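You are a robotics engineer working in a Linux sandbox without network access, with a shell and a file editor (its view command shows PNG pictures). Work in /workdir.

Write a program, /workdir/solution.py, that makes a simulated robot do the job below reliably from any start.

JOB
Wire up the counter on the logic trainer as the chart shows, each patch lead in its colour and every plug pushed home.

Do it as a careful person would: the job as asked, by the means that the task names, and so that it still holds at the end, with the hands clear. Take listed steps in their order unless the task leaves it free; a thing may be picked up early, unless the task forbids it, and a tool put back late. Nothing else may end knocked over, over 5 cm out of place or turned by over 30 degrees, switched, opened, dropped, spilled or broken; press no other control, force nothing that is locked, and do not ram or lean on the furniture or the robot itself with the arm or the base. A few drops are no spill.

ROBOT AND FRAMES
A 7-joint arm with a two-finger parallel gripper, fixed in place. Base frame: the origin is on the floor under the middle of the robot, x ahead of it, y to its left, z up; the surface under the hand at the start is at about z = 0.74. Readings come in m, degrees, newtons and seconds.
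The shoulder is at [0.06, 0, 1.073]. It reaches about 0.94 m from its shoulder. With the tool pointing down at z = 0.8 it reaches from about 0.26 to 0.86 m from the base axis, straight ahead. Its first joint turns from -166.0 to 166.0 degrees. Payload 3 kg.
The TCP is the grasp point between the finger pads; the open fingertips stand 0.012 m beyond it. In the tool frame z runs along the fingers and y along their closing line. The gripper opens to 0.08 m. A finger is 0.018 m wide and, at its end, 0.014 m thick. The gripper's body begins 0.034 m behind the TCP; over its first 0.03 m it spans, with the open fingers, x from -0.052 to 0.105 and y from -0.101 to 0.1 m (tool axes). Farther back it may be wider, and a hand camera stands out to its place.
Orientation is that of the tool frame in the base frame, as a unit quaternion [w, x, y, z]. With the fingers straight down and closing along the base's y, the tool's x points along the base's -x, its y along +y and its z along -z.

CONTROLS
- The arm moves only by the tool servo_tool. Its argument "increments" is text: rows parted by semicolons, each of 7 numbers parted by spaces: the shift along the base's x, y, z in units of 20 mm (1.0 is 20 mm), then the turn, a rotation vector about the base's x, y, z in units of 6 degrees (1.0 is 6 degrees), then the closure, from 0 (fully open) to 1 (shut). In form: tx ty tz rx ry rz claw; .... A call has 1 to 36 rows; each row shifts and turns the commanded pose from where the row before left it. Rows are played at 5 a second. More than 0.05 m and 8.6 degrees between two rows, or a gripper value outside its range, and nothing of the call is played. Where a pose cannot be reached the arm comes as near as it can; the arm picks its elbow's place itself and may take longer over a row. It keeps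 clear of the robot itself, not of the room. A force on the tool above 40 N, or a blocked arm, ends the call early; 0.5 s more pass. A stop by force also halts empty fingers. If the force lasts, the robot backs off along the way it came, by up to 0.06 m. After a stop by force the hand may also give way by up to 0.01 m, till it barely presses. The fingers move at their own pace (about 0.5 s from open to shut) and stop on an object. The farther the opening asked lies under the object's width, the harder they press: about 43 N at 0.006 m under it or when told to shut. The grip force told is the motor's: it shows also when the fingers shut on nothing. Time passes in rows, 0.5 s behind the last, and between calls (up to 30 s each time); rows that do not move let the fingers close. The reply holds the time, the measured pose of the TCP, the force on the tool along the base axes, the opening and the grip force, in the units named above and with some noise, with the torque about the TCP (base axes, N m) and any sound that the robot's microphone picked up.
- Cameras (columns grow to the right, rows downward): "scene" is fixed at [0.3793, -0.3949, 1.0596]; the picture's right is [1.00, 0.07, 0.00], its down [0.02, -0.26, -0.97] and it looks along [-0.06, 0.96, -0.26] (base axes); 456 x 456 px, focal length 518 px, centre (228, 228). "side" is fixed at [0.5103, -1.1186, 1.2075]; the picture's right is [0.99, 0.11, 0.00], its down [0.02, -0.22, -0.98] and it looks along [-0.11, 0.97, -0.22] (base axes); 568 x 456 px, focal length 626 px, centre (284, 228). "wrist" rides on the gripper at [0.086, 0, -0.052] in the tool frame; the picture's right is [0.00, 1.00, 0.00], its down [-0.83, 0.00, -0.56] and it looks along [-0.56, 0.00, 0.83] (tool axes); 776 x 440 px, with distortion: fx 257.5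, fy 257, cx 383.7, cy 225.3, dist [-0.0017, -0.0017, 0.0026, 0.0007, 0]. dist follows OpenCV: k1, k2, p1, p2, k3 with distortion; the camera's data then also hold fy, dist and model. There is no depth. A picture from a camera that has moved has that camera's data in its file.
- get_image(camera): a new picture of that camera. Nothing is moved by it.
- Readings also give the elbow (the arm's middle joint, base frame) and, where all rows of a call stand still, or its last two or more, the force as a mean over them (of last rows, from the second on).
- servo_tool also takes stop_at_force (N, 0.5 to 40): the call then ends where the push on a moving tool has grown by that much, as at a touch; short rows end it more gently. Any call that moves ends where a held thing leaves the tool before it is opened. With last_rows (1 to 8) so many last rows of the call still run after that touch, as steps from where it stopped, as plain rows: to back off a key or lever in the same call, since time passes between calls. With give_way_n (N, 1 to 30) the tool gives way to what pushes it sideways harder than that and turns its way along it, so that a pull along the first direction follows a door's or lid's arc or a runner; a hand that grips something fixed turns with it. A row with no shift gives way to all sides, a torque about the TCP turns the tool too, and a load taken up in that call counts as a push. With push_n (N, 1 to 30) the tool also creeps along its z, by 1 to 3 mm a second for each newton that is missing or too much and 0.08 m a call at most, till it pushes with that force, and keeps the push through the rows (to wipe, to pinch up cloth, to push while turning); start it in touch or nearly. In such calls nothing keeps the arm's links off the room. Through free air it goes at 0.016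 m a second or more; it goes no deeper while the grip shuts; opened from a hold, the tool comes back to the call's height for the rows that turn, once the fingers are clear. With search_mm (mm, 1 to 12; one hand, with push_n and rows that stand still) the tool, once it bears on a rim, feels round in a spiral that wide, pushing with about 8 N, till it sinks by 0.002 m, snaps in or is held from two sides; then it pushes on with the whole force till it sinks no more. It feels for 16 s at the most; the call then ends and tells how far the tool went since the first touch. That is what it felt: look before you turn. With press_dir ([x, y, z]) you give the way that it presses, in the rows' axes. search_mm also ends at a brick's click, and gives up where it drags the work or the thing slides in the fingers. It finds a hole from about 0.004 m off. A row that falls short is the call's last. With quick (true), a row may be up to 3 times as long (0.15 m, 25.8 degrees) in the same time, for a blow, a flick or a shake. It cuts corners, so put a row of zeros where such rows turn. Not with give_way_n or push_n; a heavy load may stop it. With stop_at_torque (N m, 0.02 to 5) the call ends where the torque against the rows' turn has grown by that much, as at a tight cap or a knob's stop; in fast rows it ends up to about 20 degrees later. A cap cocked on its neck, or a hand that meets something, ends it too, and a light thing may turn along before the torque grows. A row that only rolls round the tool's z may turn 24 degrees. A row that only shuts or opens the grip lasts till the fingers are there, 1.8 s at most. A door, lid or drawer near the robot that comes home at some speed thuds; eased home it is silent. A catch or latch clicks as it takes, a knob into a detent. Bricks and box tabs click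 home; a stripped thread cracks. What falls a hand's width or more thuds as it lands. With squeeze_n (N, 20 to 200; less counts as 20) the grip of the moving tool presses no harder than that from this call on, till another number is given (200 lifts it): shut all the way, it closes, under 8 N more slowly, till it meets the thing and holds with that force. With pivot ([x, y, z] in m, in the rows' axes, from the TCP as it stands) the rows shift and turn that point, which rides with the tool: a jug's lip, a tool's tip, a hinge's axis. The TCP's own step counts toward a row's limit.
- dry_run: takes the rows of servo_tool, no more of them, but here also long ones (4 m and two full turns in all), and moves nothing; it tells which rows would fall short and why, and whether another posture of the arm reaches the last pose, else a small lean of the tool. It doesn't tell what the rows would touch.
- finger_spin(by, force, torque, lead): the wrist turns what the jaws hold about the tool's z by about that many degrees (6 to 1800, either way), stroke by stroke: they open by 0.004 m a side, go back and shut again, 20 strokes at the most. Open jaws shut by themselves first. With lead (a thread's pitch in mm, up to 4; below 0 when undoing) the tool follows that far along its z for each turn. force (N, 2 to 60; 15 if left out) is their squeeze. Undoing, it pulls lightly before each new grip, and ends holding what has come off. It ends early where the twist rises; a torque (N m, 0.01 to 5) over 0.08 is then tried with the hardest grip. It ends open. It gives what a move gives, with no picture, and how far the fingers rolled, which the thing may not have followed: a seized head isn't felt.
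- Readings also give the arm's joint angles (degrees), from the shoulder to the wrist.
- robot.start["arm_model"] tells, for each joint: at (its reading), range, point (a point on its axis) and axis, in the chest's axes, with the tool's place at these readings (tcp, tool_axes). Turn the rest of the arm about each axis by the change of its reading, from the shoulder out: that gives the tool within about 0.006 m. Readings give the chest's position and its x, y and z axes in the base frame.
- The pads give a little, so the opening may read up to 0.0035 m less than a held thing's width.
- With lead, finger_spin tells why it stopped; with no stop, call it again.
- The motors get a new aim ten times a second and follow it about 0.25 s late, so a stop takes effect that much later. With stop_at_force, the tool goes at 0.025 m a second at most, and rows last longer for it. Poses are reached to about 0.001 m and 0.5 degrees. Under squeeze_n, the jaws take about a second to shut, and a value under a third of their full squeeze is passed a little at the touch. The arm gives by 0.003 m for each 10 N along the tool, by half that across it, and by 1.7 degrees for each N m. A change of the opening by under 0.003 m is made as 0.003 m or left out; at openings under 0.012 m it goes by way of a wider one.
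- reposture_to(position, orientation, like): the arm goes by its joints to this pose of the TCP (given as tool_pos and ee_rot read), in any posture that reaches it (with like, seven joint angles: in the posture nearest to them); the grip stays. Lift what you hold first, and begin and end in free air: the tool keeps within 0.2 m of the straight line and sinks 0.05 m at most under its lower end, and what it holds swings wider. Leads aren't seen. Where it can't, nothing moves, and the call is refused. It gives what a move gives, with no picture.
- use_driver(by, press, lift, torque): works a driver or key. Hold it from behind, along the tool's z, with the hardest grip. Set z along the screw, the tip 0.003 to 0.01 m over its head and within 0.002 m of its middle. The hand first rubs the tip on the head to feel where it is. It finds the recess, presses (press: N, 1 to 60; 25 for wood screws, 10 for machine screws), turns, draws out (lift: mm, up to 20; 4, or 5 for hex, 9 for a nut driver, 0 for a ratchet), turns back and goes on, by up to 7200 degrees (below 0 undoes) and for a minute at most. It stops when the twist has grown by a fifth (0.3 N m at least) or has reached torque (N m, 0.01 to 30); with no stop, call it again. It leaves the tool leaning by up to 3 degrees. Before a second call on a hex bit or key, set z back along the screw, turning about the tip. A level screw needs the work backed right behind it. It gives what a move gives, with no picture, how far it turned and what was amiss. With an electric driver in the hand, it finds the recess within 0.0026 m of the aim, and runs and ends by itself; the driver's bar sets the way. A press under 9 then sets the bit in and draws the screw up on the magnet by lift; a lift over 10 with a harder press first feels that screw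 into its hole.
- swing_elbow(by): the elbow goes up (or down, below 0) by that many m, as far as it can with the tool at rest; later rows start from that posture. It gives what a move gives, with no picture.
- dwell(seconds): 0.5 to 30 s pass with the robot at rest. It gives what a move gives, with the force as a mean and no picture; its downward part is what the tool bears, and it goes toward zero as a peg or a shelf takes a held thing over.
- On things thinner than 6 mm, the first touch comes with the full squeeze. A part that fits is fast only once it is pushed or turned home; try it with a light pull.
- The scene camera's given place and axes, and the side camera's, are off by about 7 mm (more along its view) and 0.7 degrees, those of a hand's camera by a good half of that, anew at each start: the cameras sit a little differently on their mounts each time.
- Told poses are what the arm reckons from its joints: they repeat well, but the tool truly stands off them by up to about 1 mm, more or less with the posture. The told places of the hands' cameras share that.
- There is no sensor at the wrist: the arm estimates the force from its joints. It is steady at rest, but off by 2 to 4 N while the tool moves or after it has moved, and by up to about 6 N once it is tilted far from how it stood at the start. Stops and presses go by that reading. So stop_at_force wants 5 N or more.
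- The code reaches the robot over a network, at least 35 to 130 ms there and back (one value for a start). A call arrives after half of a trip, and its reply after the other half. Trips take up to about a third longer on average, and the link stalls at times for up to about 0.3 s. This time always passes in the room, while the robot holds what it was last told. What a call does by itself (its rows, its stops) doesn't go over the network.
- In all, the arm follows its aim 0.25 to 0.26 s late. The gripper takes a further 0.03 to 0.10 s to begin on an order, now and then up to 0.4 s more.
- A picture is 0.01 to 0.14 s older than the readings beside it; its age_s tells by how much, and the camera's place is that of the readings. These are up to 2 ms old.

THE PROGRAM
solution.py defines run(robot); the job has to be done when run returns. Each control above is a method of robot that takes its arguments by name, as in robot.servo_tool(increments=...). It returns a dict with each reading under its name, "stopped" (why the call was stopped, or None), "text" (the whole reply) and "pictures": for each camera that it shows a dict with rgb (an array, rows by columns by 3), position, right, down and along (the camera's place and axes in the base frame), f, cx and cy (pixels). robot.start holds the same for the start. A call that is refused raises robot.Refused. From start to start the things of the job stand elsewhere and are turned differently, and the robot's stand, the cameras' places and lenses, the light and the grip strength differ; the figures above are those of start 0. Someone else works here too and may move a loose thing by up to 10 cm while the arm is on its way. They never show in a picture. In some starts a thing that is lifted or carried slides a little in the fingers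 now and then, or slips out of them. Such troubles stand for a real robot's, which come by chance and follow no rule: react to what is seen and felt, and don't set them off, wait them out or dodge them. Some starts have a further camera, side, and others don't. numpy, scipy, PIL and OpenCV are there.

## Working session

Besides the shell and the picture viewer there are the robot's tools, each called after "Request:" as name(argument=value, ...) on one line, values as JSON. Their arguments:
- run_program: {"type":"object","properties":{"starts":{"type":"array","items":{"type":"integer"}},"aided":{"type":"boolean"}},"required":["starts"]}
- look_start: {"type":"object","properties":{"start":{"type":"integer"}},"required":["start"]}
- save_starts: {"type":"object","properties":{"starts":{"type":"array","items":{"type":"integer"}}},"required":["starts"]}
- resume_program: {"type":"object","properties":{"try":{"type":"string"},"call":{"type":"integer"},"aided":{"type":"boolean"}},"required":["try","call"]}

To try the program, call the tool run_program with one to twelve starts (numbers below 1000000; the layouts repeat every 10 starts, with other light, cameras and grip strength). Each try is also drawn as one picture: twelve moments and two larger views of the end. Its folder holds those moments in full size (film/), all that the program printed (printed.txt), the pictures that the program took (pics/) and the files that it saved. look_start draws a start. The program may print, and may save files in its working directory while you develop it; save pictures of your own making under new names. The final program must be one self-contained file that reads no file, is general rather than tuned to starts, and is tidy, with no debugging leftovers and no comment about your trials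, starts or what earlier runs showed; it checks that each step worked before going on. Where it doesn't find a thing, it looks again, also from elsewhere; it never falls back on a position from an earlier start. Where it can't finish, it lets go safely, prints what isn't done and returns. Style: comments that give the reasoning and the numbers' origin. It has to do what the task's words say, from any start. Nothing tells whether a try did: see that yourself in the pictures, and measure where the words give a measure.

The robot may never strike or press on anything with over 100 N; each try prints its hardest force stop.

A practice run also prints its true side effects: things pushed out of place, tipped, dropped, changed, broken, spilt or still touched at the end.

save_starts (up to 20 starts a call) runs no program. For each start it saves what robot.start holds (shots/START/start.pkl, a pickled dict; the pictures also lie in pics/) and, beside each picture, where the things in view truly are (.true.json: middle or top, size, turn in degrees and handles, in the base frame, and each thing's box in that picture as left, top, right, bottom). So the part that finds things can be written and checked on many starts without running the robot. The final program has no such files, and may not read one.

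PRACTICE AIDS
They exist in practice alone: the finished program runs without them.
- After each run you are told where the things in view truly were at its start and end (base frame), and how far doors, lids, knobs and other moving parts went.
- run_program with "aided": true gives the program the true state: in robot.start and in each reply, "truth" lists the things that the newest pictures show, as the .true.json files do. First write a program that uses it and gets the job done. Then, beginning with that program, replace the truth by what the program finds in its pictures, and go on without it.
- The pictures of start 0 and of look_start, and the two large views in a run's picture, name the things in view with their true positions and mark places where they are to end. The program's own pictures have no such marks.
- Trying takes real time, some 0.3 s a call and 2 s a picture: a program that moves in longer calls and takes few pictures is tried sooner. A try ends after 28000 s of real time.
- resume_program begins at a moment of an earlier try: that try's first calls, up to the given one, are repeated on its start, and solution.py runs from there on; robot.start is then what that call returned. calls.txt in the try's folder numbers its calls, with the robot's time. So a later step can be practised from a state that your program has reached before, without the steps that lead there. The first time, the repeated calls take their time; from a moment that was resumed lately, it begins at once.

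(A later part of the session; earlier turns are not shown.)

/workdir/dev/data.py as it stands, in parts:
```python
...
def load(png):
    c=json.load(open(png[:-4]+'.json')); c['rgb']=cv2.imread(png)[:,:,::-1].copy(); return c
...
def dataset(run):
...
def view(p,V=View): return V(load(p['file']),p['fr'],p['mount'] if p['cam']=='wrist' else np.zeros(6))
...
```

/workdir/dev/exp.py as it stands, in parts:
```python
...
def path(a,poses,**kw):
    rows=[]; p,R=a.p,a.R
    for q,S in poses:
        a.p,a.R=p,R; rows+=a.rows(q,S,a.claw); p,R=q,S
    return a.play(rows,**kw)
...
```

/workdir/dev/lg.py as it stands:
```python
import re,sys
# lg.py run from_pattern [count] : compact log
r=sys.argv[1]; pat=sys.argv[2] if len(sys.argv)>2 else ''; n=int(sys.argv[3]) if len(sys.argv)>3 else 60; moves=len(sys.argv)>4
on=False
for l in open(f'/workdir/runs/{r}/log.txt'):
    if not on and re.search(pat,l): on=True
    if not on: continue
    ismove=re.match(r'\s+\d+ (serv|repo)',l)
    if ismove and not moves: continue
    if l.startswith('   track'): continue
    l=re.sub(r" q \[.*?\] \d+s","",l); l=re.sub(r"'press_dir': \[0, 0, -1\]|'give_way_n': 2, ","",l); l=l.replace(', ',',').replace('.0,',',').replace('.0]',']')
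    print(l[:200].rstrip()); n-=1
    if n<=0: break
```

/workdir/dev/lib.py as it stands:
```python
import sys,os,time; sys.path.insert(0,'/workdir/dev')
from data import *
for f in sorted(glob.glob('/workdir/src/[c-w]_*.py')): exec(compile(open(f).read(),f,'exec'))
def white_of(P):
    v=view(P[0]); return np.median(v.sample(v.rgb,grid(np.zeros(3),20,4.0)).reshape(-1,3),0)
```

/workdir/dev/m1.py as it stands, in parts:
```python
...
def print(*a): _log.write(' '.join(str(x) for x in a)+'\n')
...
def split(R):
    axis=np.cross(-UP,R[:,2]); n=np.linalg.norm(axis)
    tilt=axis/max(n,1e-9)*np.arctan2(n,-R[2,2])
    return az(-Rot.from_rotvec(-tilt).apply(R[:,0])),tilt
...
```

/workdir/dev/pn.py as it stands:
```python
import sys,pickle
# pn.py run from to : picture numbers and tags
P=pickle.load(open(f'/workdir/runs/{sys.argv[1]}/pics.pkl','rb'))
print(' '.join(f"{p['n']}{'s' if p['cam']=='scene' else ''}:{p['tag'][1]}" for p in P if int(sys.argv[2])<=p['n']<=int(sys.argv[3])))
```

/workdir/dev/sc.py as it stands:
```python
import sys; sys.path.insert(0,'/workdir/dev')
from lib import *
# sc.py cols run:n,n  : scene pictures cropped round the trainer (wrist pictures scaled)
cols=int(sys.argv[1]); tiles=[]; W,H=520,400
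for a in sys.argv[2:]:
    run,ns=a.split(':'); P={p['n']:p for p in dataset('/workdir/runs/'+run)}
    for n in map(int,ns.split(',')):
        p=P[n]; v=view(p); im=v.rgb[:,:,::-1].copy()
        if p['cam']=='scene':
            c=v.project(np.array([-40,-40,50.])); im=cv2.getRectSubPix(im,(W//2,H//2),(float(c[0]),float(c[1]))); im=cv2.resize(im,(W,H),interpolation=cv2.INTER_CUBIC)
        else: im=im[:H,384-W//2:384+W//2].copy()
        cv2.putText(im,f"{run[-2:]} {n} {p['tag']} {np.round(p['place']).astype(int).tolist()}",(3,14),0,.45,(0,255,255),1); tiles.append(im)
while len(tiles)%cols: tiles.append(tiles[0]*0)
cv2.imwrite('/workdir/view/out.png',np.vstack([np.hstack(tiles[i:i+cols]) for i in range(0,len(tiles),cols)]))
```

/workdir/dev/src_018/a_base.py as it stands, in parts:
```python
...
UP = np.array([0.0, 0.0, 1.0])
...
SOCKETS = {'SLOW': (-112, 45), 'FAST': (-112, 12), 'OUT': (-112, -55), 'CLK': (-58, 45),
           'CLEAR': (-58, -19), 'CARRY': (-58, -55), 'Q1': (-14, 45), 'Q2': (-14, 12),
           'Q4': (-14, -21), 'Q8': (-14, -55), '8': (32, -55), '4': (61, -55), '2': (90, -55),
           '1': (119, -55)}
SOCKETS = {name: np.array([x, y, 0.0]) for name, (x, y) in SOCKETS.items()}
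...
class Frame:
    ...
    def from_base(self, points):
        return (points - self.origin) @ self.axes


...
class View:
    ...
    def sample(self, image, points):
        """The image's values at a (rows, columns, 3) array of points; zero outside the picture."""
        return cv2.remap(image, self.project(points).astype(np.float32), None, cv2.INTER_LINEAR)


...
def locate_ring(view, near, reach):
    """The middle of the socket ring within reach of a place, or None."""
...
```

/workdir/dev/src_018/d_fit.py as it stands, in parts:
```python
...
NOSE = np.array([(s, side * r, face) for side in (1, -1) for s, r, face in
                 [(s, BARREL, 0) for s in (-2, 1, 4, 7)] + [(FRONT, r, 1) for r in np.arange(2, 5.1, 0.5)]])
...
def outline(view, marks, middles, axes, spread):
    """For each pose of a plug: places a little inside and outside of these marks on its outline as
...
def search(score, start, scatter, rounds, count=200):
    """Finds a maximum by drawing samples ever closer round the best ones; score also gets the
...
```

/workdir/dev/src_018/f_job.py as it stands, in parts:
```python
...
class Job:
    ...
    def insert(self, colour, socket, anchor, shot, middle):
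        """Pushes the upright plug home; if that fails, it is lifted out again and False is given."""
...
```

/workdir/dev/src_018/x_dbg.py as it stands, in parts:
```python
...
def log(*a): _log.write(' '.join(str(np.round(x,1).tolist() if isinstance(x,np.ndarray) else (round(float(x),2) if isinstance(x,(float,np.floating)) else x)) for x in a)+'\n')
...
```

View /workdir/view/out.png

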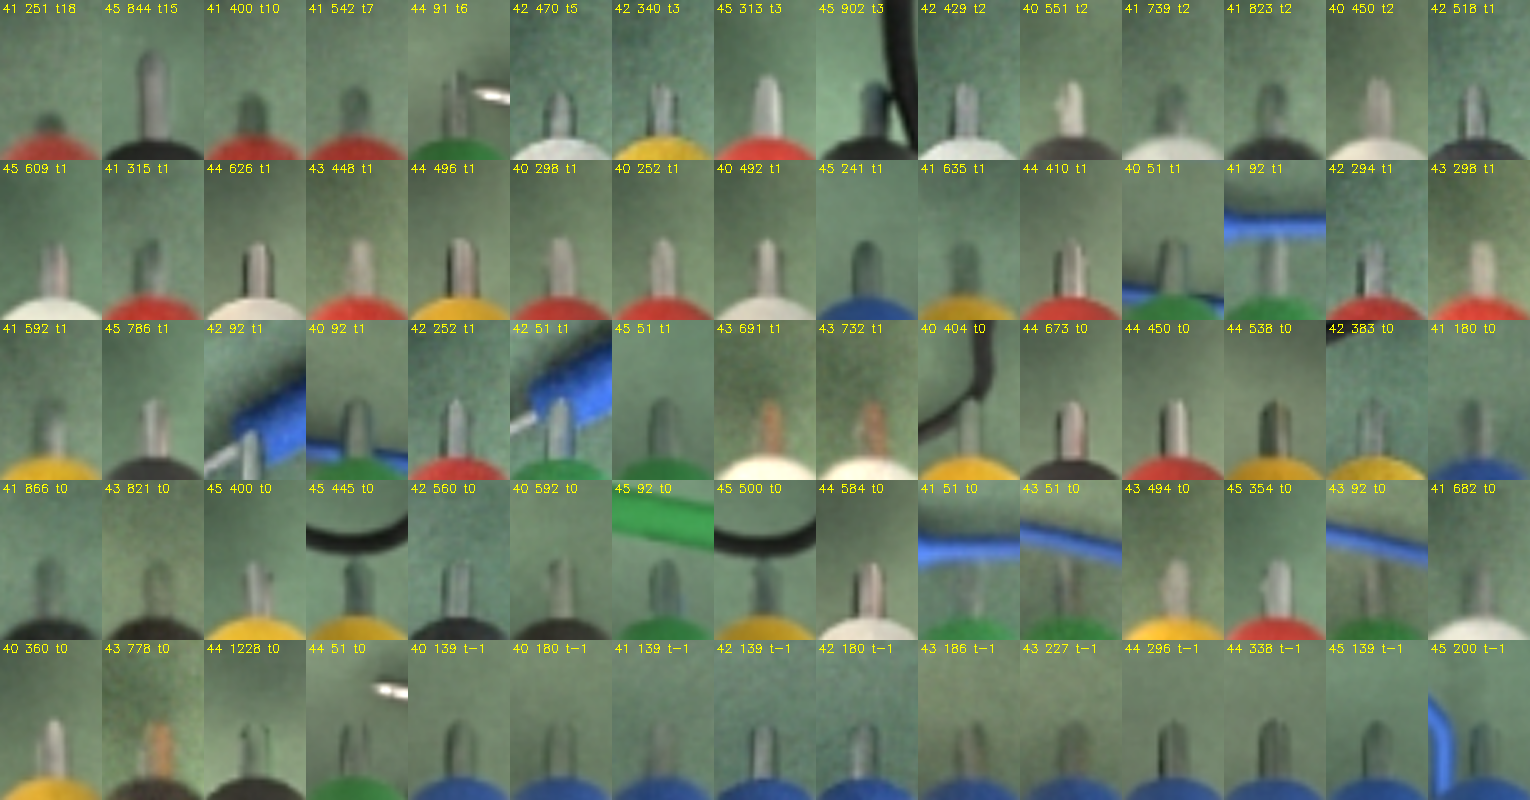

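```bash
cd /workdir; cat > dev/t25.py <<'E'
import pickle,numpy as np
from scipy.ndimage import gaussian_filter1d as gf
O=pickle.load(open('/workdir/dev/strips.pkl','rb'))
S=np.arange(-2,14,.25); Y=np.arange(-5,5.1,.25)
def steps(strip):
    im=np.log(strip+8); im=np.dstack([2*(im[...,::2]-im[...,1:2]),im.mean(2)])
    L=im[:,(Y<-2.9)&(Y>-4.1)].mean(1,keepdims=True); R=im[:,(Y>2.9)&(Y<4.1)].mean(1,keepdims=True)
    C=gf(im,1.5,axis=1)[:,np.abs(Y)<1.6]
    d=np.minimum(np.linalg.norm(C-L,axis=2),np.linalg.norm(C-R,axis=2)).mean(1)
    return d[S>=1]
def est(d):
    ref=np.median(d[:7]); noise=np.percentile(d,25)
    r=np.clip((d-noise)/max(ref-noise,.02),0,1)
    return np.cumsum(r-0.45)
res=[]
for t,r,c,n,s,m,cam in sorted(O,key=lambda o:-o[0]):
    k=est(steps(s[0])).argmax(); L=1+.25*(k+.5)
    k3=sum(est(steps(x)) for x in s).argmax(); L3=1+.25*(k3+.5)
    ang=np.arctan2(cam[0]-m[0]-5.8,m[2]+10-cam[2]); ts=np.radians(np.arange(-30,31.))
    ls=12.7*np.sin(ang+ts)+1.8-5.8*np.cos(ang+ts)
    res.append((t,r,n,np.interp(L,ls,np.degrees(ts)),np.interp(L3,ls,np.degrees(ts))))
for x in res:
    if x[0]>2.5 or abs(x[3])>4: print('t%.0f %s %d  one %.1f  three %.1f'%x)
print(np.percentile([x[3] for x in res if x[0]<2.5],[2,5,16,50,84,95,98]),np.percentile([x[4] for x in res if x[0]<2.5],[2,5,16,50,84,95,98]))
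E
python3 dev/t25.py; grep -A14 -E '^  83[3-4] ' runs/018_start45/log.txt | sed 's/, /,/g; s/ q \[[^]]*\] [0-9]*s//' | cut -c1-125 | tail -15;  grep -A9 -E '^  843 ' runs/018_start45/log.txt | grep -E "track|slid"
```

```text
t18 41 251  one -20.8  three -20.8
t15 45 844  one 8.3  three 1.6
t10 41 400  one -12.6  three -11.5
t7 41 542  one -10.5  three -9.4
t6 44 91  one -0.9  three -0.9
t5 42 470  one -10.9  three -8.8
t3 42 340  one -6.4  three 24.6
t3 45 313  one -1.8  three 15.3
t3 45 902  one -1.5  three -13.0
t2 42 429  one -5.1  three 30.0
t2 40 551  one -4.6  three -6.8
t2 41 739  one -12.5  three -6.2
t2 41 823  one -7.1  three 30.0
t1 42 518  one -7.3  three 30.0
t1 45 609  one -4.9  three 30.0
t1 41 315  one -6.2  three -6.2
t1 44 626  one -4.5  three -0.2
t1 43 448  one -4.2  three 20.4
t1 40 492  one -4.2  three -4.2
t1 41 635  one -6.7  three -6.7
t1 44 410  one -5.4  three 21.3
t1 40 51  one -4.2  three 19.1
t1 41 92  one -6.7  three -3.5
t1 42 294  one -6.1  three 19.3
t1 43 298  one -4.2  three -10.5
t1 41 592  one -10.4  three 14.3
t1 45 786  one -4.5  three 2.0
t1 40 92  one -7.6  three -4.4
t1 42 252  one -5.7  three 30.0
t1 42 51  one 24.3  three 24.3
t1 43 691  one -4.6  three 30.0
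t0 40 404  one 30.0  three 30.0
t0 44 673  one -4.7  three -4.7
t0 44 450  one -5.0  three 19.3
t0 44 538  one -5.2  three 15.3
t0 42 383  one -4.5  three -4.5
t0 41 180  one -6.2  three -3.0
t0 41 866  one -4.0  three -0.8
t0 45 400  one -4.1  three 21.6
t0 45 445  one 11.4  three 30.0
t0 42 560  one -4.7  three -4.7
t0 40 592  one -4.4  three 4.3
t0 45 92  one 7.8  three 30.0
t0 45 500  one 10.4  three 26.1
t0 43 51  one 16.3  three 16.3
t0 43 494  one -5.3  three 2.3
t0 45 354  one -4.1  three 19.2
t0 43 92  one 16.3  three 15.1
t0 41 682  one -7.5  three -12.7
t0 44 1228  one -4.9  three -4.9
t0 44 51  one -6.4  three 26.0
t-1 40 139  one -5.3  three 17.8
t-1 40 180  one -4.9  three -4.9
t-1 41 139  one -5.9  three -14.2
t-1 42 139  one -6.7  three -9.8
t-1 42 180  one -7.3  three -5.2
t-1 43 186  one -6.1  three -6.1
t-1 43 227  one -5.1  three -4.0
t-1 44 296  one -5.8  three 15.7
t-1 45 200  one -5.0  three -7.1
[-9.57027827 -7.47168211 -6.32715077 -4.54500198 -3.34688129 15.04106373
 21.8900792 ] [-13.75004385 -10.35731281  -5.75466892  15.16380366  30.
  30.          30.        ]
  834 serv 1385.4 [-172.4,46.0,114.7] 139 0 F [-0.2,-1.6,-0.6] w 10.7  
  835 serv 1388.5 [-86.3,-132.9,114.7] 90 0 F [1.3,-0.4,-1.5] w 10.7  
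  836 serv 1390.2 [-84.9,-133.1,70.2] 90 0 F [0.5,0.2,0.2] w 10.7  
   track [0.1,0.1,0.0] 0.0 0.69
   seen 0.74 prior 77.63 beta 87.63 c [9.1,0.0,8.2] lane [-86.0,-85.0,0.0]
## before c [7.8,-1.3,9.1] tilt 88 | [([-59,-19,11],0,90),([-86,-125,61],-88,2)]
  838 serv 1392.2 [-87.0,-119.2,7.2] 90 20 F [-1.4,-0.2,0.2] w 10.7  
  839 serv 1396.5 [-86.5,-87.1,29.2] 90 0 F [1.4,-4.4,1.2] w 11.0  
  840 serv 1397.3 [-86.6,-86.9,29.3] 90 1 F [0.5,-4.1,1.2] w 10.4 {'squeeze_n': 200} 
  841 serv 1398.6 [-85.3,-96.0,15.9] 90 0 F [-0.4,-0.8,-1.0] w 10.4  
  842 serv 1406.3 [-86.6,-80.7,15.3] 90 0 F [0.0,-1.0,-0.4] w 10.7 {'stop_at_force': 8} {'stopped': "stopped in row 35: the f
  843 serv 1408.1 [-85.9,-100.9,75.6] 90 0 F [0.0,0.3,-1.9] w 10.7  
## trainer slid [-0.2,5.9,0.0] -2.22 0.63
   flat True [-0.9,-0.0,19.5] side 90
## upright c [-3.4,-1.0,20.6] tilt 15 | [([-59,-20,11],0,90),([-82,-113,55],-59,75)]
## trainer slid [-0.2, 5.9, 0.0] -2.22 0.63
   track [-0.1, -0.1, 0.0] 0.0 0.81
```

```bash
cd /workdir; python3 dev/sc.py 3 018_start45:831,837,844
```

```text
Traceback (most recent call last):
  File "/workdir/dev/sc.py", line 8, in <module>
    p=P[n]; v=view(p); im=v.rgb[:,:,::-1].copy()
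      ~^^^
KeyError: 831
```

View /workdir/view/out.png

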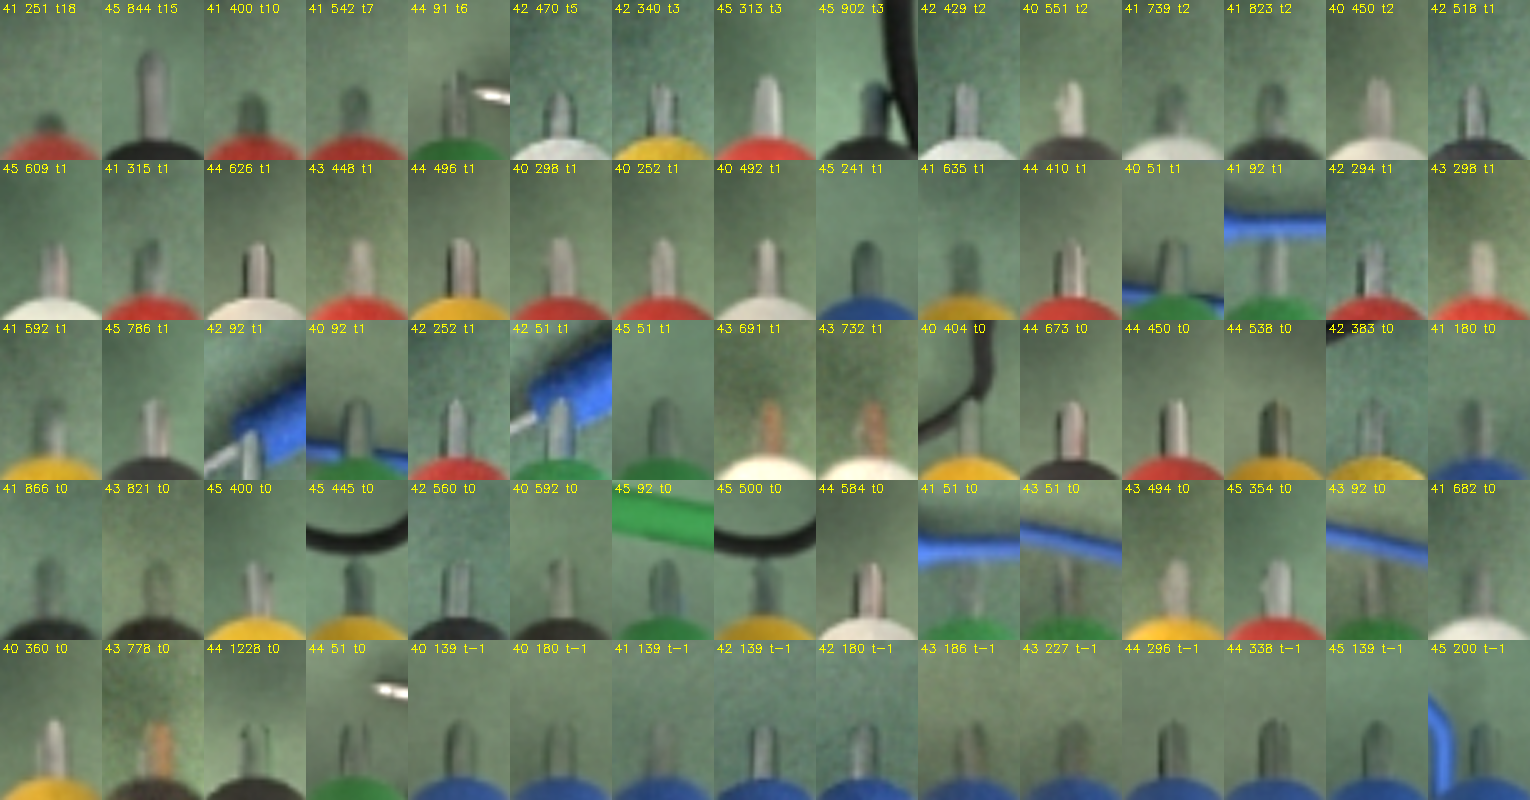

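```bash
cd /workdir; cat > dev/t26.py <<'E'
import sys; sys.path.insert(0,'/workdir/dev')
from lib import *
rows=[]
for run in sorted(glob.glob('/workdir/runs/01[78]*')):
    P=dataset(run)
    for i,p in enumerate(P):
        if p['tag'][1]=='open' and p['cam']=='wrist':
            name=min(SOCKETS,key=lambda n:np.linalg.norm(SOCKETS[n][:2]-p['place'][:2])); s=SOCKETS[name]
            t=[t for t in P[i]['truth'] if t['name'].startswith(p['tag'][0])]
            z=[x['centre'][2]*1000 for x in t if np.linalg.norm(p['fr'].from_base(np.array(x['centre'])*1000)[:2]-s[:2])<5]
            v=view(p); r=locate_ring(view(P[i-3]),s,2.) if run.split('/')[-1][:3]=='018' else None
            hs=np.arange(7,17,.1); aside=np.arange(-1,1.1,.25)
            H,A=(x.ravel() for x in np.meshgrid(hs,aside))
            mid=s+np.outer(H,UP)+np.outer(A,p['axes'][:,1])
            ins,out,_,_=outline(v,NOSE,mid,np.tile(-UP,(len(H),1)),.9)
            im=cv2.GaussianBlur(v.rgb.astype(np.float32),(0,0),.8)
            sc=np.sqrt(np.linalg.norm(v.sample(im,ins)-v.sample(im,out),axis=2)).mean(1)
            rows.append((run[-2:],p['n'],p['tag'][0],name,round(z[0],1) if z else None,round(H[sc.argmax()],1),round(sc.max(),1)))
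h=np.array([r[5] for r in rows]); print(len(h),np.percentile(h,[1,5,25,50,75,95,99]))
print(np.percentile([r[4] for r in rows if r[4]],[1,5,25,50,75,95,99]))
for r in rows:
    if r[5]>11.6 or r[5]<8.6 or (r[4] and r[4]>786.2): print(*r)
E
python3 dev/t26.py; python3 - <<'E'
import re,glob,numpy as np
v=[]
for f in sorted(glob.glob('/workdir/runs/018*/log.txt')):
    L=open(f).read().split('\n')
    for i,l in enumerate(L):
        if l.startswith('## in snap'):
            p=[x for x in L[i-6:i] if 'pushed' in x][-1]; d=float(re.search(r'depth (\S+)',p)[1])
            z=lambda x:float(re.search(r'\[.*?, .*?, (.*?)\]',x)[1])
            a=z([x for x in L[i-6:i] if ' serv ' in x][-1]); b=z(L[i+1]); v.append((p.split()[1],d+a-b))
for k in ('12','24','29'): print(k,np.round(sorted(x[1] for x in v if x[0]==k),1))
E
```

```text
69 [ 7.34   7.54   8.     8.3    8.4   10.18  14.748]
[785.   785.   785.   785.   785.   786.   786.44]
40 65 green 4 785.0 7.9 7.5
40 107 green Q4 785.0 8.1 7.0
40 153 blue 8 None 7.9 6.9
40 195 blue Q8 None 8.4 6.5
40 271 red Q1 785.0 7.6 4.8
40 316 red 1 786.0 8.3 7.8
40 375 yellow Q2 785.0 8.2 6.2
40 418 yellow 2 785.0 8.0 7.0
40 465 white CLK 785.0 8.4 6.3
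40 507 white SLOW 785.0 8.2 5.8
40 565 black CLEAR 785.0 8.3 6.6
40 607 black OUT 785.0 7.7 3.9
41 153 blue 8 None 8.3 6.0
41 329 red Q1 785.0 8.1 5.4
41 606 yellow Q2 785.0 7.9 5.6
41 650 yellow 2 785.0 8.5 6.4
41 696 white CLK 785.0 8.2 6.7
41 753 white SLOW 785.0 7.6 4.7
41 837 black CLEAR 785.0 7.0 3.9
41 881 black OUT 785.0 8.3 5.7
42 65 green 4 786.0 8.4 7.7
42 107 green Q4 786.0 8.3 6.9
42 153 blue 8 None 7.8 6.8
42 195 blue Q8 None 8.1 6.5
42 267 red Q1 785.0 7.6 5.7
42 308 red 1 785.0 8.1 7.6
42 354 yellow Q2 785.0 7.5 5.8
42 397 yellow 2 785.0 8.0 7.0
42 443 white CLK 785.0 7.5 6.4
42 486 white SLOW 785.0 7.5 5.3
42 575 black OUT 785.0 7.9 6.0
43 65 green 4 785.0 8.4 6.2
43 200 blue 8 None 8.1 5.6
43 241 blue Q8 None 8.5 5.9
43 311 red Q1 786.0 8.1 5.7
43 462 red 1 785.0 8.1 6.5
43 508 yellow Q2 785.0 8.3 5.8
43 705 white CLK 785.0 8.3 4.7
43 746 white SLOW 785.0 8.3 5.2
43 792 black CLEAR 785.0 15.7 3.1
44 64 green 4 785.0 8.4 7.1
44 311 blue 8 None 7.8 7.0
44 353 blue Q8 None 8.5 6.3
44 423 red Q1 786.0 8.2 7.3
44 464 red 1 785.0 8.0 7.8
44 509 yellow Q2 786.0 14.3 6.5
44 552 yellow 2 786.0 8.4 6.5
44 599 white CLK 785.0 8.3 6.8
44 641 white SLOW 785.0 8.4 5.7
44 687 black CLEAR 786.0 8.4 6.7
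44 1245 black OUT 787.0 7.9 5.0
45 256 blue Q8 None 8.3 5.7
45 327 red Q1 785.0 8.4 6.6
45 368 red 1 785.0 7.9 7.1
45 416 yellow Q2 785.0 7.9 6.6
45 521 yellow 2 785.0 8.2 6.2
45 624 white CLK 785.0 8.3 6.5
45 917 black OUT 785.0 8.1 5.9
12 [12.8 12.8 12.9 13.  13.5 13.6 13.7]
24 [13.7 13.7 13.8 13.8 13.8 13.9 13.9 13.9 13.9 13.9 13.9 14.  14.  14.
 14.1 14.1 14.1 14.1 14.1 14.1 14.1 14.1 14.1 14.2 14.2 14.2 14.2 14.2
 14.2 14.2 14.2 14.2 14.2 14.2 14.3 14.3 14.3 14.4 14.4 14.4 14.4 14.4
 14.5 14.6 14.6 14.7 14.8]
29 [10.1 10.3 12.5 14.2 14.3 14.3 14.5 15.5 16.2 16.4 16.5 17.  18.  18.5
 18.6]
```

```bash
cd /workdir; python3 - <<'E'
import sys; sys.path.insert(0,'/workdir/dev')
from lib import *
for run in sorted(glob.glob('/workdir/runs/01[78]*')):
    P=dataset(run); seen={}
    for p in P:
        for t in p['truth']:
            c=np.array(t['centre'])*1000; q=p['fr'].from_base(c)
            for n,s in SOCKETS.items():
                if np.linalg.norm(q[:2]-s[:2])<4 and 786.9<c[2]<792 and np.linalg.norm(p['place'][:2]-s[:2])>25: seen.setdefault((t['name'][:5],n),[]).append((p['n'],round(c[2])))
    for k,v in seen.items(): print(run[-11:],k,len(v),v[:2],v[-1])
E
python3 dev/sc.py 3 018_start44:1245,509 018_start43:792
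```

```text
017_start34 ('black', 'OUT') 9 [(575, 789), (577, 789)] (607, 789)
018_start44 ('red p', 'Q1') 25 [(472, 787), (474, 787)] (586, 787)
```

View /workdir/view/out.png

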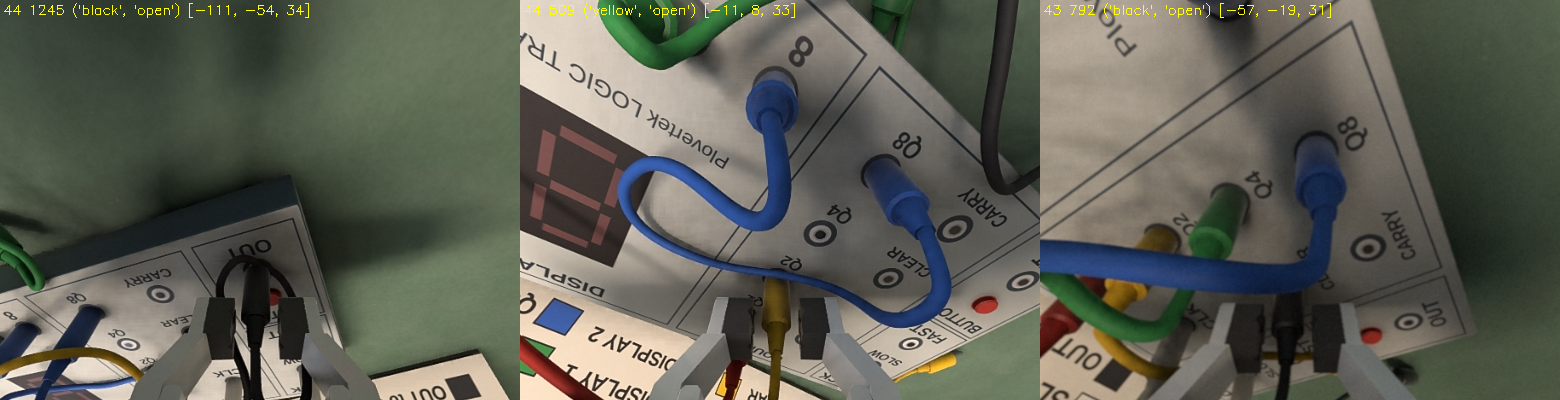

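```bash
cd /workdir; python3 dev/lg.py 017_start34 '^  56[0-9] ' 22 m | cut -c1-135; python3 dev/pn.py 017_start34 545 582
```

```text
  561 serv 1006.2 [-72.1,-107.2,116.3] -19 0 F [-0.5,-0.2,-0.4] w 10.7
  562 serv 1008.6 [-108.5,-55.7,58.7] -20 0 F [-1.4,-0,0.5] w 10.7
   hover [0,0.3,-0] 8.24
## hover c [-1.9,-1.1,20.7] tilt 0 | [([-111,-54,38],0,90),([-251,-181,-26],-147,17)]
  564 serv 1010.1 [-107.8,-56.1,50.1] -20 1 F [-0.6,0.4,1.4] w 10.7
  565 serv 1012.3 [-108.5,-55.8,40.4] -20 0 F [-2.7,1.6,5.1] w 10.7 {'stop_at_force': 7}
   felt 0 depth 6.15 hand [-0.2,-0.6,6.2]
  566 serv 1014.3 [-108.5,-55.9,32.1] -20 0 F [1,-2.9,23.2] w 10.7 {'push_n': 24,'give_way_n': 3,} {'heard': 'snap'}
   pushed 24 0 snap [-0.2,-0.4,14.5] F [1.9,2.3,-23.2]
## in snap c [-2.9,-0,21.1] tilt 1 | [([-112,-55,11],-8,89),([-272,-181,-29],-155,0)]
   end [-0.7,-0,14.2]
  568 serv 1015.5 [-108.4,-55.9,33.4] -20 0 F [-4.2,2.4,6.4] w 10.7
  569 serv 1017.5 [-108.3,-56,33.2] -20 0 F [-2,0.1,-0.3] w 17.8
  570 serv 1018.9 [-106.8,-57.4,60.7] -20 0 F [-0.4,0.6,-0.7] w 17.8
  571 serv 1020.3 [-106.9,-57.4,120.8] -20 0 F [-0.8,-0.2,-0.4] w 17.8
## up c [-6,-0.4,106.5] tilt 0 | [([-112,-55,14],0,90),([-272,-181,-29],-155,0)]
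## ===== black CLEAR 0
  573 serv 1021.2 [-107.1,-57.7,149.3] -20 0 F [-1.1,-0.6,0] w 17.8
  574 repo 1024.2 [-325.2,-175,164.8] -90 0 F [-0.2,0.4,0.8] w 17.8
  576 serv 1025.6 [-214.8,-145.3,165.4] -90 1 F [-1.3,0.9,-0.1] w 17.8
   plugs black [(0.89,[-272,-181,-26],-155,2),(0.55,[-117,-63,20],-128,38),(0.32,[-125,-110,17],-57,47)]
  578 repo 1029.6 [-243.2,-217.5,110.1] -155 0 F [-1.5,0.2,-0.4] w 17.8
549s:hang 551s:laid 553:before 560:upright 563:hover 567:in 572s:up 575:find 577:find 579:near 581:near
```

```bash
cd /workdir; ls; wc -l src/*; cat build.sh; cat src/a_base.py
```

```text
__pycache__
build.sh
dev
pics
runs
shots
solution.py
src
start0
view
  284 src/a_base.py
   30 src/b_cal.py
   34 src/c_see.py
  209 src/d_fit.py
  133 src/e_bench.py
  509 src/f_job.py
   37 src/x_dbg.py
 1236 total
#!/bin/bash
# build.sh [final | exp.py]
cd /workdir/src
if [ "$1" = final ]; then cat [a-w]_*.py | grep -v '#D$' | cat -s | python3 -c "
import sys,re
s=sys.stdin.read()
s=re.sub(r'\n+(?=(def |class ))','\n\n\n',s)
print(s.rstrip())" > ../solution.py
elif [ -n "$1" ]; then cat [a-w]_*.py x_dbg.py ../dev/harness.py ../dev/$1 > ../solution.py
else cat [a-w]_*.py x_dbg.py > ../solution.py; fi
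python3 -m py_compile ../solution.py && wc -l ../solution.py
import contextlib
import itertools

import cv2
import numpy as np
from scipy.optimize import least_squares
from scipy.spatial.transform import Rotation
from scipy.stats import theilslopes

# Lengths are in mm and angles in degrees. Once the trainer is found, all places are in its frame:
# origin in the middle of the panel, x to the right, y towards the chart, z up from the panel's face.
UP = np.array([0.0, 0.0, 1.0])

# The trainer, measured in calibrated pictures of its panel.
SOCKETS = {'SLOW': (-112, 45), 'FAST': (-112, 12), 'OUT': (-112, -55), 'CLK': (-58, 45),
           'CLEAR': (-58, -19), 'CARRY': (-58, -55), 'Q1': (-14, 45), 'Q2': (-14, 12),
           'Q4': (-14, -21), 'Q8': (-14, -55), '8': (32, -55), '4': (61, -55), '2': (90, -55),
           '1': (119, -55)}
SOCKETS = {name: np.array([x, y, 0.0]) for name, (x, y) in SOCKETS.items()}
BUTTON = np.array([-112.0, -35.0, 0.0])
HALF = np.array([140.0, 85.0])      # half the case's length and depth
TABLE = -34.0                       # the table top lies the case's height under the panel
SHOULDER = np.array([60.0, 0.0, 0.0])   # foot of the first joint's axis, base frame


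class Trouble(Exception):
    """A step did not work; the caller looks again and starts the step over."""


def unit(v):
    return v / np.maximum(np.linalg.norm(v, axis=-1, keepdims=True), 1e-9)


def azimuth(v):
    return np.degrees(np.arctan2(v[1], v[0]))


def wrap(angle):
    return (angle + 180) % 360 - 180


def level(angle):
    """The level unit vector of that azimuth."""
    return np.array([np.cos(np.radians(angle)), np.sin(np.radians(angle)), 0.0])


def turn(vector):
    """The rotation matrix of a rotation vector in degrees."""
    return Rotation.from_rotvec(vector, degrees=True).as_matrix()


def hand(side, lean=0.0):
    """Axes of a hand that points down, with its camera (+x) at the azimuth side. A positive lean
    swings the fingers towards that azimuth, which lifts the camera."""
    x = level(side)
    y = np.cross(-UP, x)
    return turn(y * lean) @ np.column_stack([x, y, -UP])


def side_and_tilt(axes):
    """Splits the hand's axes into the azimuth of its camera and a tilt (a rotation vector)."""
    pivot = np.cross(-UP, axes[:, 2])
    tilt = unit(pivot) * np.degrees(np.arctan2(np.linalg.norm(pivot), -axes[2, 2]))
    return azimuth(turn(-tilt) @ axes[:, 0]), tilt


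class Frame:
    """A level frame, given by its origin and its yaw in the base frame."""

    def __init__(self, origin=(0, 0, 0), yaw=0.0):
        self.origin, self.yaw, self.axes = np.array(origin, float), yaw, turn(UP * yaw)

    def to_base(self, points):
        return self.origin + points @ self.axes.T

    def from_base(self, points):
        return (points - self.origin) @ self.axes


class Arm:
    """Moves the tool, and tells its readings, in a frame of choice."""

    def __init__(self, robot):
        self.robot, self.frame = robot, Frame()
        self.opening, self.heard = 80.0, ''
        self.note(robot.start)
        camera = View(robot.start['pictures']['wrist'])
        self.camera = ((camera.place - self.place) @ self.axes, camera.axes @ self.axes)    # in the tool's frame

    def note(self, reading):
        w, x, y, z = reading['ee_rot']
        self.reading = reading
        self.pose = (np.array(reading['tool_pos']) * 1000, Rotation.from_quat([x, y, z, w]).as_matrix())
        self.heard += str(reading.get('heard') or '')

    def picture(self):
        """A new wrist picture. The arm settles by a millimetre after a call, so its pose is taken
        anew from the camera's."""
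        picture = self.robot.get_image(camera='wrist')['pictures']['wrist']
        camera = View(picture)
        axes = camera.axes.T @ self.camera[1]
        self.pose = (camera.place - axes @ self.camera[0], axes)
        return picture

    @property
    def place(self):
        return self.frame.from_base(self.pose[0])

    @property
    def axes(self):
        return self.frame.axes.T @ self.pose[1]

    @property
    def force(self):
        return np.array(self.reading['ft_force']) @ self.frame.axes

    @property
    def width(self):
        return self.reading['width'] * 1000

    def bearing(self, place):
        """Azimuth of a place as seen from the shoulder, base frame."""
        return azimuth(self.frame.to_base(place) - SHOULDER)

    def wrist_angle(self, place, side, near=-45.0):
        """The last joint's angle with the elbow straight up. Its range is -209..119, so of the
        equal angles the one nearest to -45 is best; the elbow's swing bridges the 32 degree gap."""
        return near + wrap(self.bearing(place) - (side + self.frame.yaw + 180) - near)

    def play(self, steps, **options):
        """Plays (shift, rotation vector) steps; tells whether they all ran."""
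        rows = [' '.join(f'{v:.4f}' for v in (*(self.frame.axes @ shift / 20),
                                              *(self.frame.axes @ spin / 6), 1 - self.opening / 80))
                for shift, spin in steps]
        for first in range(0, len(rows), 36):
            self.note(self.robot.servo_tool(increments=';'.join(rows[first:first + 36]), **options))
            if self.reading['stopped']:
                return False
        return True

    def follow(self, poses, speed=150.0, ease=1, rest=0, **options):
        """Goes through (place, axes) poses in straight lines, rolling the way the wrist allows.
        Each shift is spread over ease rows, and rest rows of standing still come last."""
        place, axes = self.place, self.axes
        side, tilt = side_and_tilt(axes)
        wrist = self.wrist_angle(place, side, self.reading['joint angles'][6])
        shifts, spins = [], []
        for goal, goal_axes in poses:
            goal_side, goal_tilt = side_and_tilt(goal_axes)
            small = abs(wrap(goal_side - side)) < 20
            goal_wrist = self.wrist_angle(goal, goal_side, wrist if small else -45.0)
            roll = wrap(self.bearing(goal) - self.bearing(place)) - (goal_wrist - wrist)
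            # A row lasts 0.2 s and may turn by 8.6 degrees.
            count = int(max(np.linalg.norm(goal - place) / (0.2 * speed),
                            np.hypot(roll, np.linalg.norm(goal_tilt - tilt)) / 8)) + 1
            for share in np.arange(1, count + 1) / count:
                then = turn(tilt + (goal_tilt - tilt) * share) @ hand(side + roll * share)
                shifts.append((goal - place) / count)
                spins.append(Rotation.from_matrix(then @ axes.T).as_rotvec(degrees=True))
                axes = then
            place, side, tilt, wrist = goal, goal_side, goal_tilt, goal_wrist
        shifts = np.transpose([np.convolve(column, [1 / ease] * ease + [0] * rest) for column in np.transpose(shifts)])
        return self.play(itertools.zip_longest(shifts, spins, fillvalue=np.zeros(3)), **options)

    def move(self, place, axes=None, speed=150.0, **options):
        return self.follow([(np.array(place, float), self.axes if axes is None else axes)], speed, **options)

    def shift(self, by, speed=100.0, **options):
        """Shifts the commanded pose, which under a load lies ahead of the measured one."""
        count = int(np.linalg.norm(by) / (0.2 * speed)) + 1
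        return self.play([(np.array(by) / count, np.zeros(3))] * count, **options)

    def grip(self, opening, **options):
        self.opening = opening
        self.shift(np.zeros(3), **options)

    def reposture(self, place, axes):
        """Goes to a pose with the elbow straight up; rolling the tool in rows lets it wander."""
        x, y, z, w = Rotation.from_matrix(self.frame.axes @ axes).as_quat()
        like = [self.bearing(place), 10, 0, 120, 0, 50, self.wrist_angle(place, side_and_tilt(axes)[0])]
        try:
            self.note(self.robot.reposture_to(position=(self.frame.to_base(place) / 1000).tolist(),
                                              orientation=[w, x, y, z], like=[float(a) for a in like]))
        except self.robot.Refused:
            self.move(place, axes)


class View:
    """A picture with its camera's pose in a frame. The mount is the camera's error on the hand:
    a shift and a rotation vector in the camera's own axes."""

    def __init__(self, picture, frame=Frame(), mount=np.zeros(6)):
        self.picture, self.rgb = picture, picture['rgb']
        left, _, right = np.linalg.svd([picture['right'], picture['down'], picture['along']])
        told = left @ right
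        self.place = frame.from_base(np.array(picture['position']) * 1000 + mount[:3] @ told)
        self.axes = turn(mount[3:]) @ told @ frame.axes
        self.focal = np.array([picture['f'], picture.get('fy', picture['f'])])
        self.centre = np.array([picture['cx'], picture['cy']])
        self.dist = np.array(picture.get('dist', np.zeros(5)), float)

    def project(self, points):
        seen = (points - self.place) @ self.axes.T
        flat = np.clip(seen[..., :2] / np.maximum(seen[..., 2:], 1e-3), -3, 3)
        x, y = flat[..., 0], flat[..., 1]
        k1, k2, p1, p2, _ = self.dist
        r2 = x * x + y * y
        gain = 1 + k1 * r2 + k2 * r2 * r2
        return np.stack([x * gain + 2 * p1 * x * y + p2 * (r2 + 2 * x * x),
                         y * gain + 2 * p2 * x * y + p1 * (r2 + 2 * y * y)], -1) * self.focal + self.centre

    def sample(self, image, points):
        """The image's values at a (rows, columns, 3) array of points; zero outside the picture."""
        return cv2.remap(image, self.project(points).astype(np.float32), None, cv2.INTER_LINEAR)


def grid(middle, count, step):
    """Level square grid of points, count steps to each side; x runs along the rows."""
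    ticks = np.arange(-count, count + 1) * step
    return middle + np.stack([*np.meshgrid(ticks, ticks), np.zeros((len(ticks), len(ticks)))], -1)


def ring_scores(view, middle, count, step):
    """How well a socket's printed ring (6.2 mm in radius) fits at each point of a level grid."""
    margin = int(9 / step)
    radius = np.linalg.norm(grid(np.zeros(3), margin, step), axis=-1)
    ring = -np.exp(-((radius - 6.2) / 1.2) ** 2).astype(np.float32)
    mask = ((radius > 3.6) & (radius < 8.8)).astype(np.float32)
    plan = view.sample(view.rgb.mean(2, dtype=np.float32), grid(middle, count + margin, step))
    scores = cv2.matchTemplate(plan, ring, cv2.TM_CCOEFF_NORMED, mask=mask)
    return np.where(np.abs(scores) <= 1, scores, 0)


def locate_ring(view, near, reach):
    """The middle of the socket ring within reach of a place, or None."""
    step = 0.25
    count = int(reach / step)
    scores = ring_scores(view, near, count, step)
    row, column = np.unravel_index(scores.argmax(), scores.shape)
    if scores[row, column] < 0.7 or not (0 < row < 2 * count and 0 < column < 2 * count):
        return None
    peak = [(a - c) / (2 * (a + c - 2 * b) - 1e-9) for a, b, c in
            (scores[row, column - 1:column + 2], scores[row - 1:row + 2, column])]
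    return near + step * np.array([column - count + peak[0], row - count + peak[1], 0])


def spot_trainer(view, height):
    """Searches a picture for the pattern of the sockets; gives its mean fit and the panel's frame."""
    middle = np.r_[view.place[:2] + view.axes[2, :2] * 250, height]
    reach, rim = 400, 135          # mm searched to each side; the farthest socket from the middle
    scores = cv2.dilate(np.maximum(ring_scores(view, middle, reach + rim, 1.0), 0) ** 2, np.ones((5, 5)))
    size = 2 * reach + 1
    pattern = np.array(list(SOCKETS.values()))
    best = (0.0, Frame())
    for yaw in np.arange(0, 360, 1.5):
        corners = np.round(pattern @ turn(UP * yaw).T).astype(int)[:, :2] + rim
        total = sum(scores[y:y + size, x:x + size] for x, y in corners)
        row, column = np.unravel_index(total.argmax(), total.shape)
        if total[row, column] / len(pattern) > best[0]:
            best = (total[row, column] / len(pattern), Frame(middle + [column - reach, row - reach, 0], wrap(yaw)))
    return best


def adjust(pictures, frame, mount, reaches):
    """Fits the panel's frame and the camera's mount to the socket rings in the pictures."""
    for reach in reaches:
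        sightings = []
        for picture in pictures:
            view = View(picture, frame, mount)
            pairs = [(socket, locate_ring(view, socket, reach)) for socket in SOCKETS.values()]
            pairs = np.array([pair for pair in pairs if pair[1] is not None])
            if len(pairs):
                sightings.append((picture, pairs[:, 0], view.project(pairs[:, 1])))
        if sum(len(sockets) for _, sockets, _ in sightings) < 5 * len(pictures):
            raise Trouble('too few sockets are seen')

        def errors(x):
            # The weak pull on the mount keeps it sane while there are few views.
            return np.concatenate([(View(picture, Frame(x[:3], x[3]), x[4:]).project(sockets) - pixels).ravel()
                                   for picture, sockets, pixels in sightings] + [x[4:] * [.1, .1, .1, .5, .5, .5]])

        x = least_squares(errors, np.r_[frame.origin, frame.yaw, mount], loss='soft_l1', f_scale=0.5).x
        frame, mount = Frame(x[:3], x[3]), x[4:]
    return frame, mount
```

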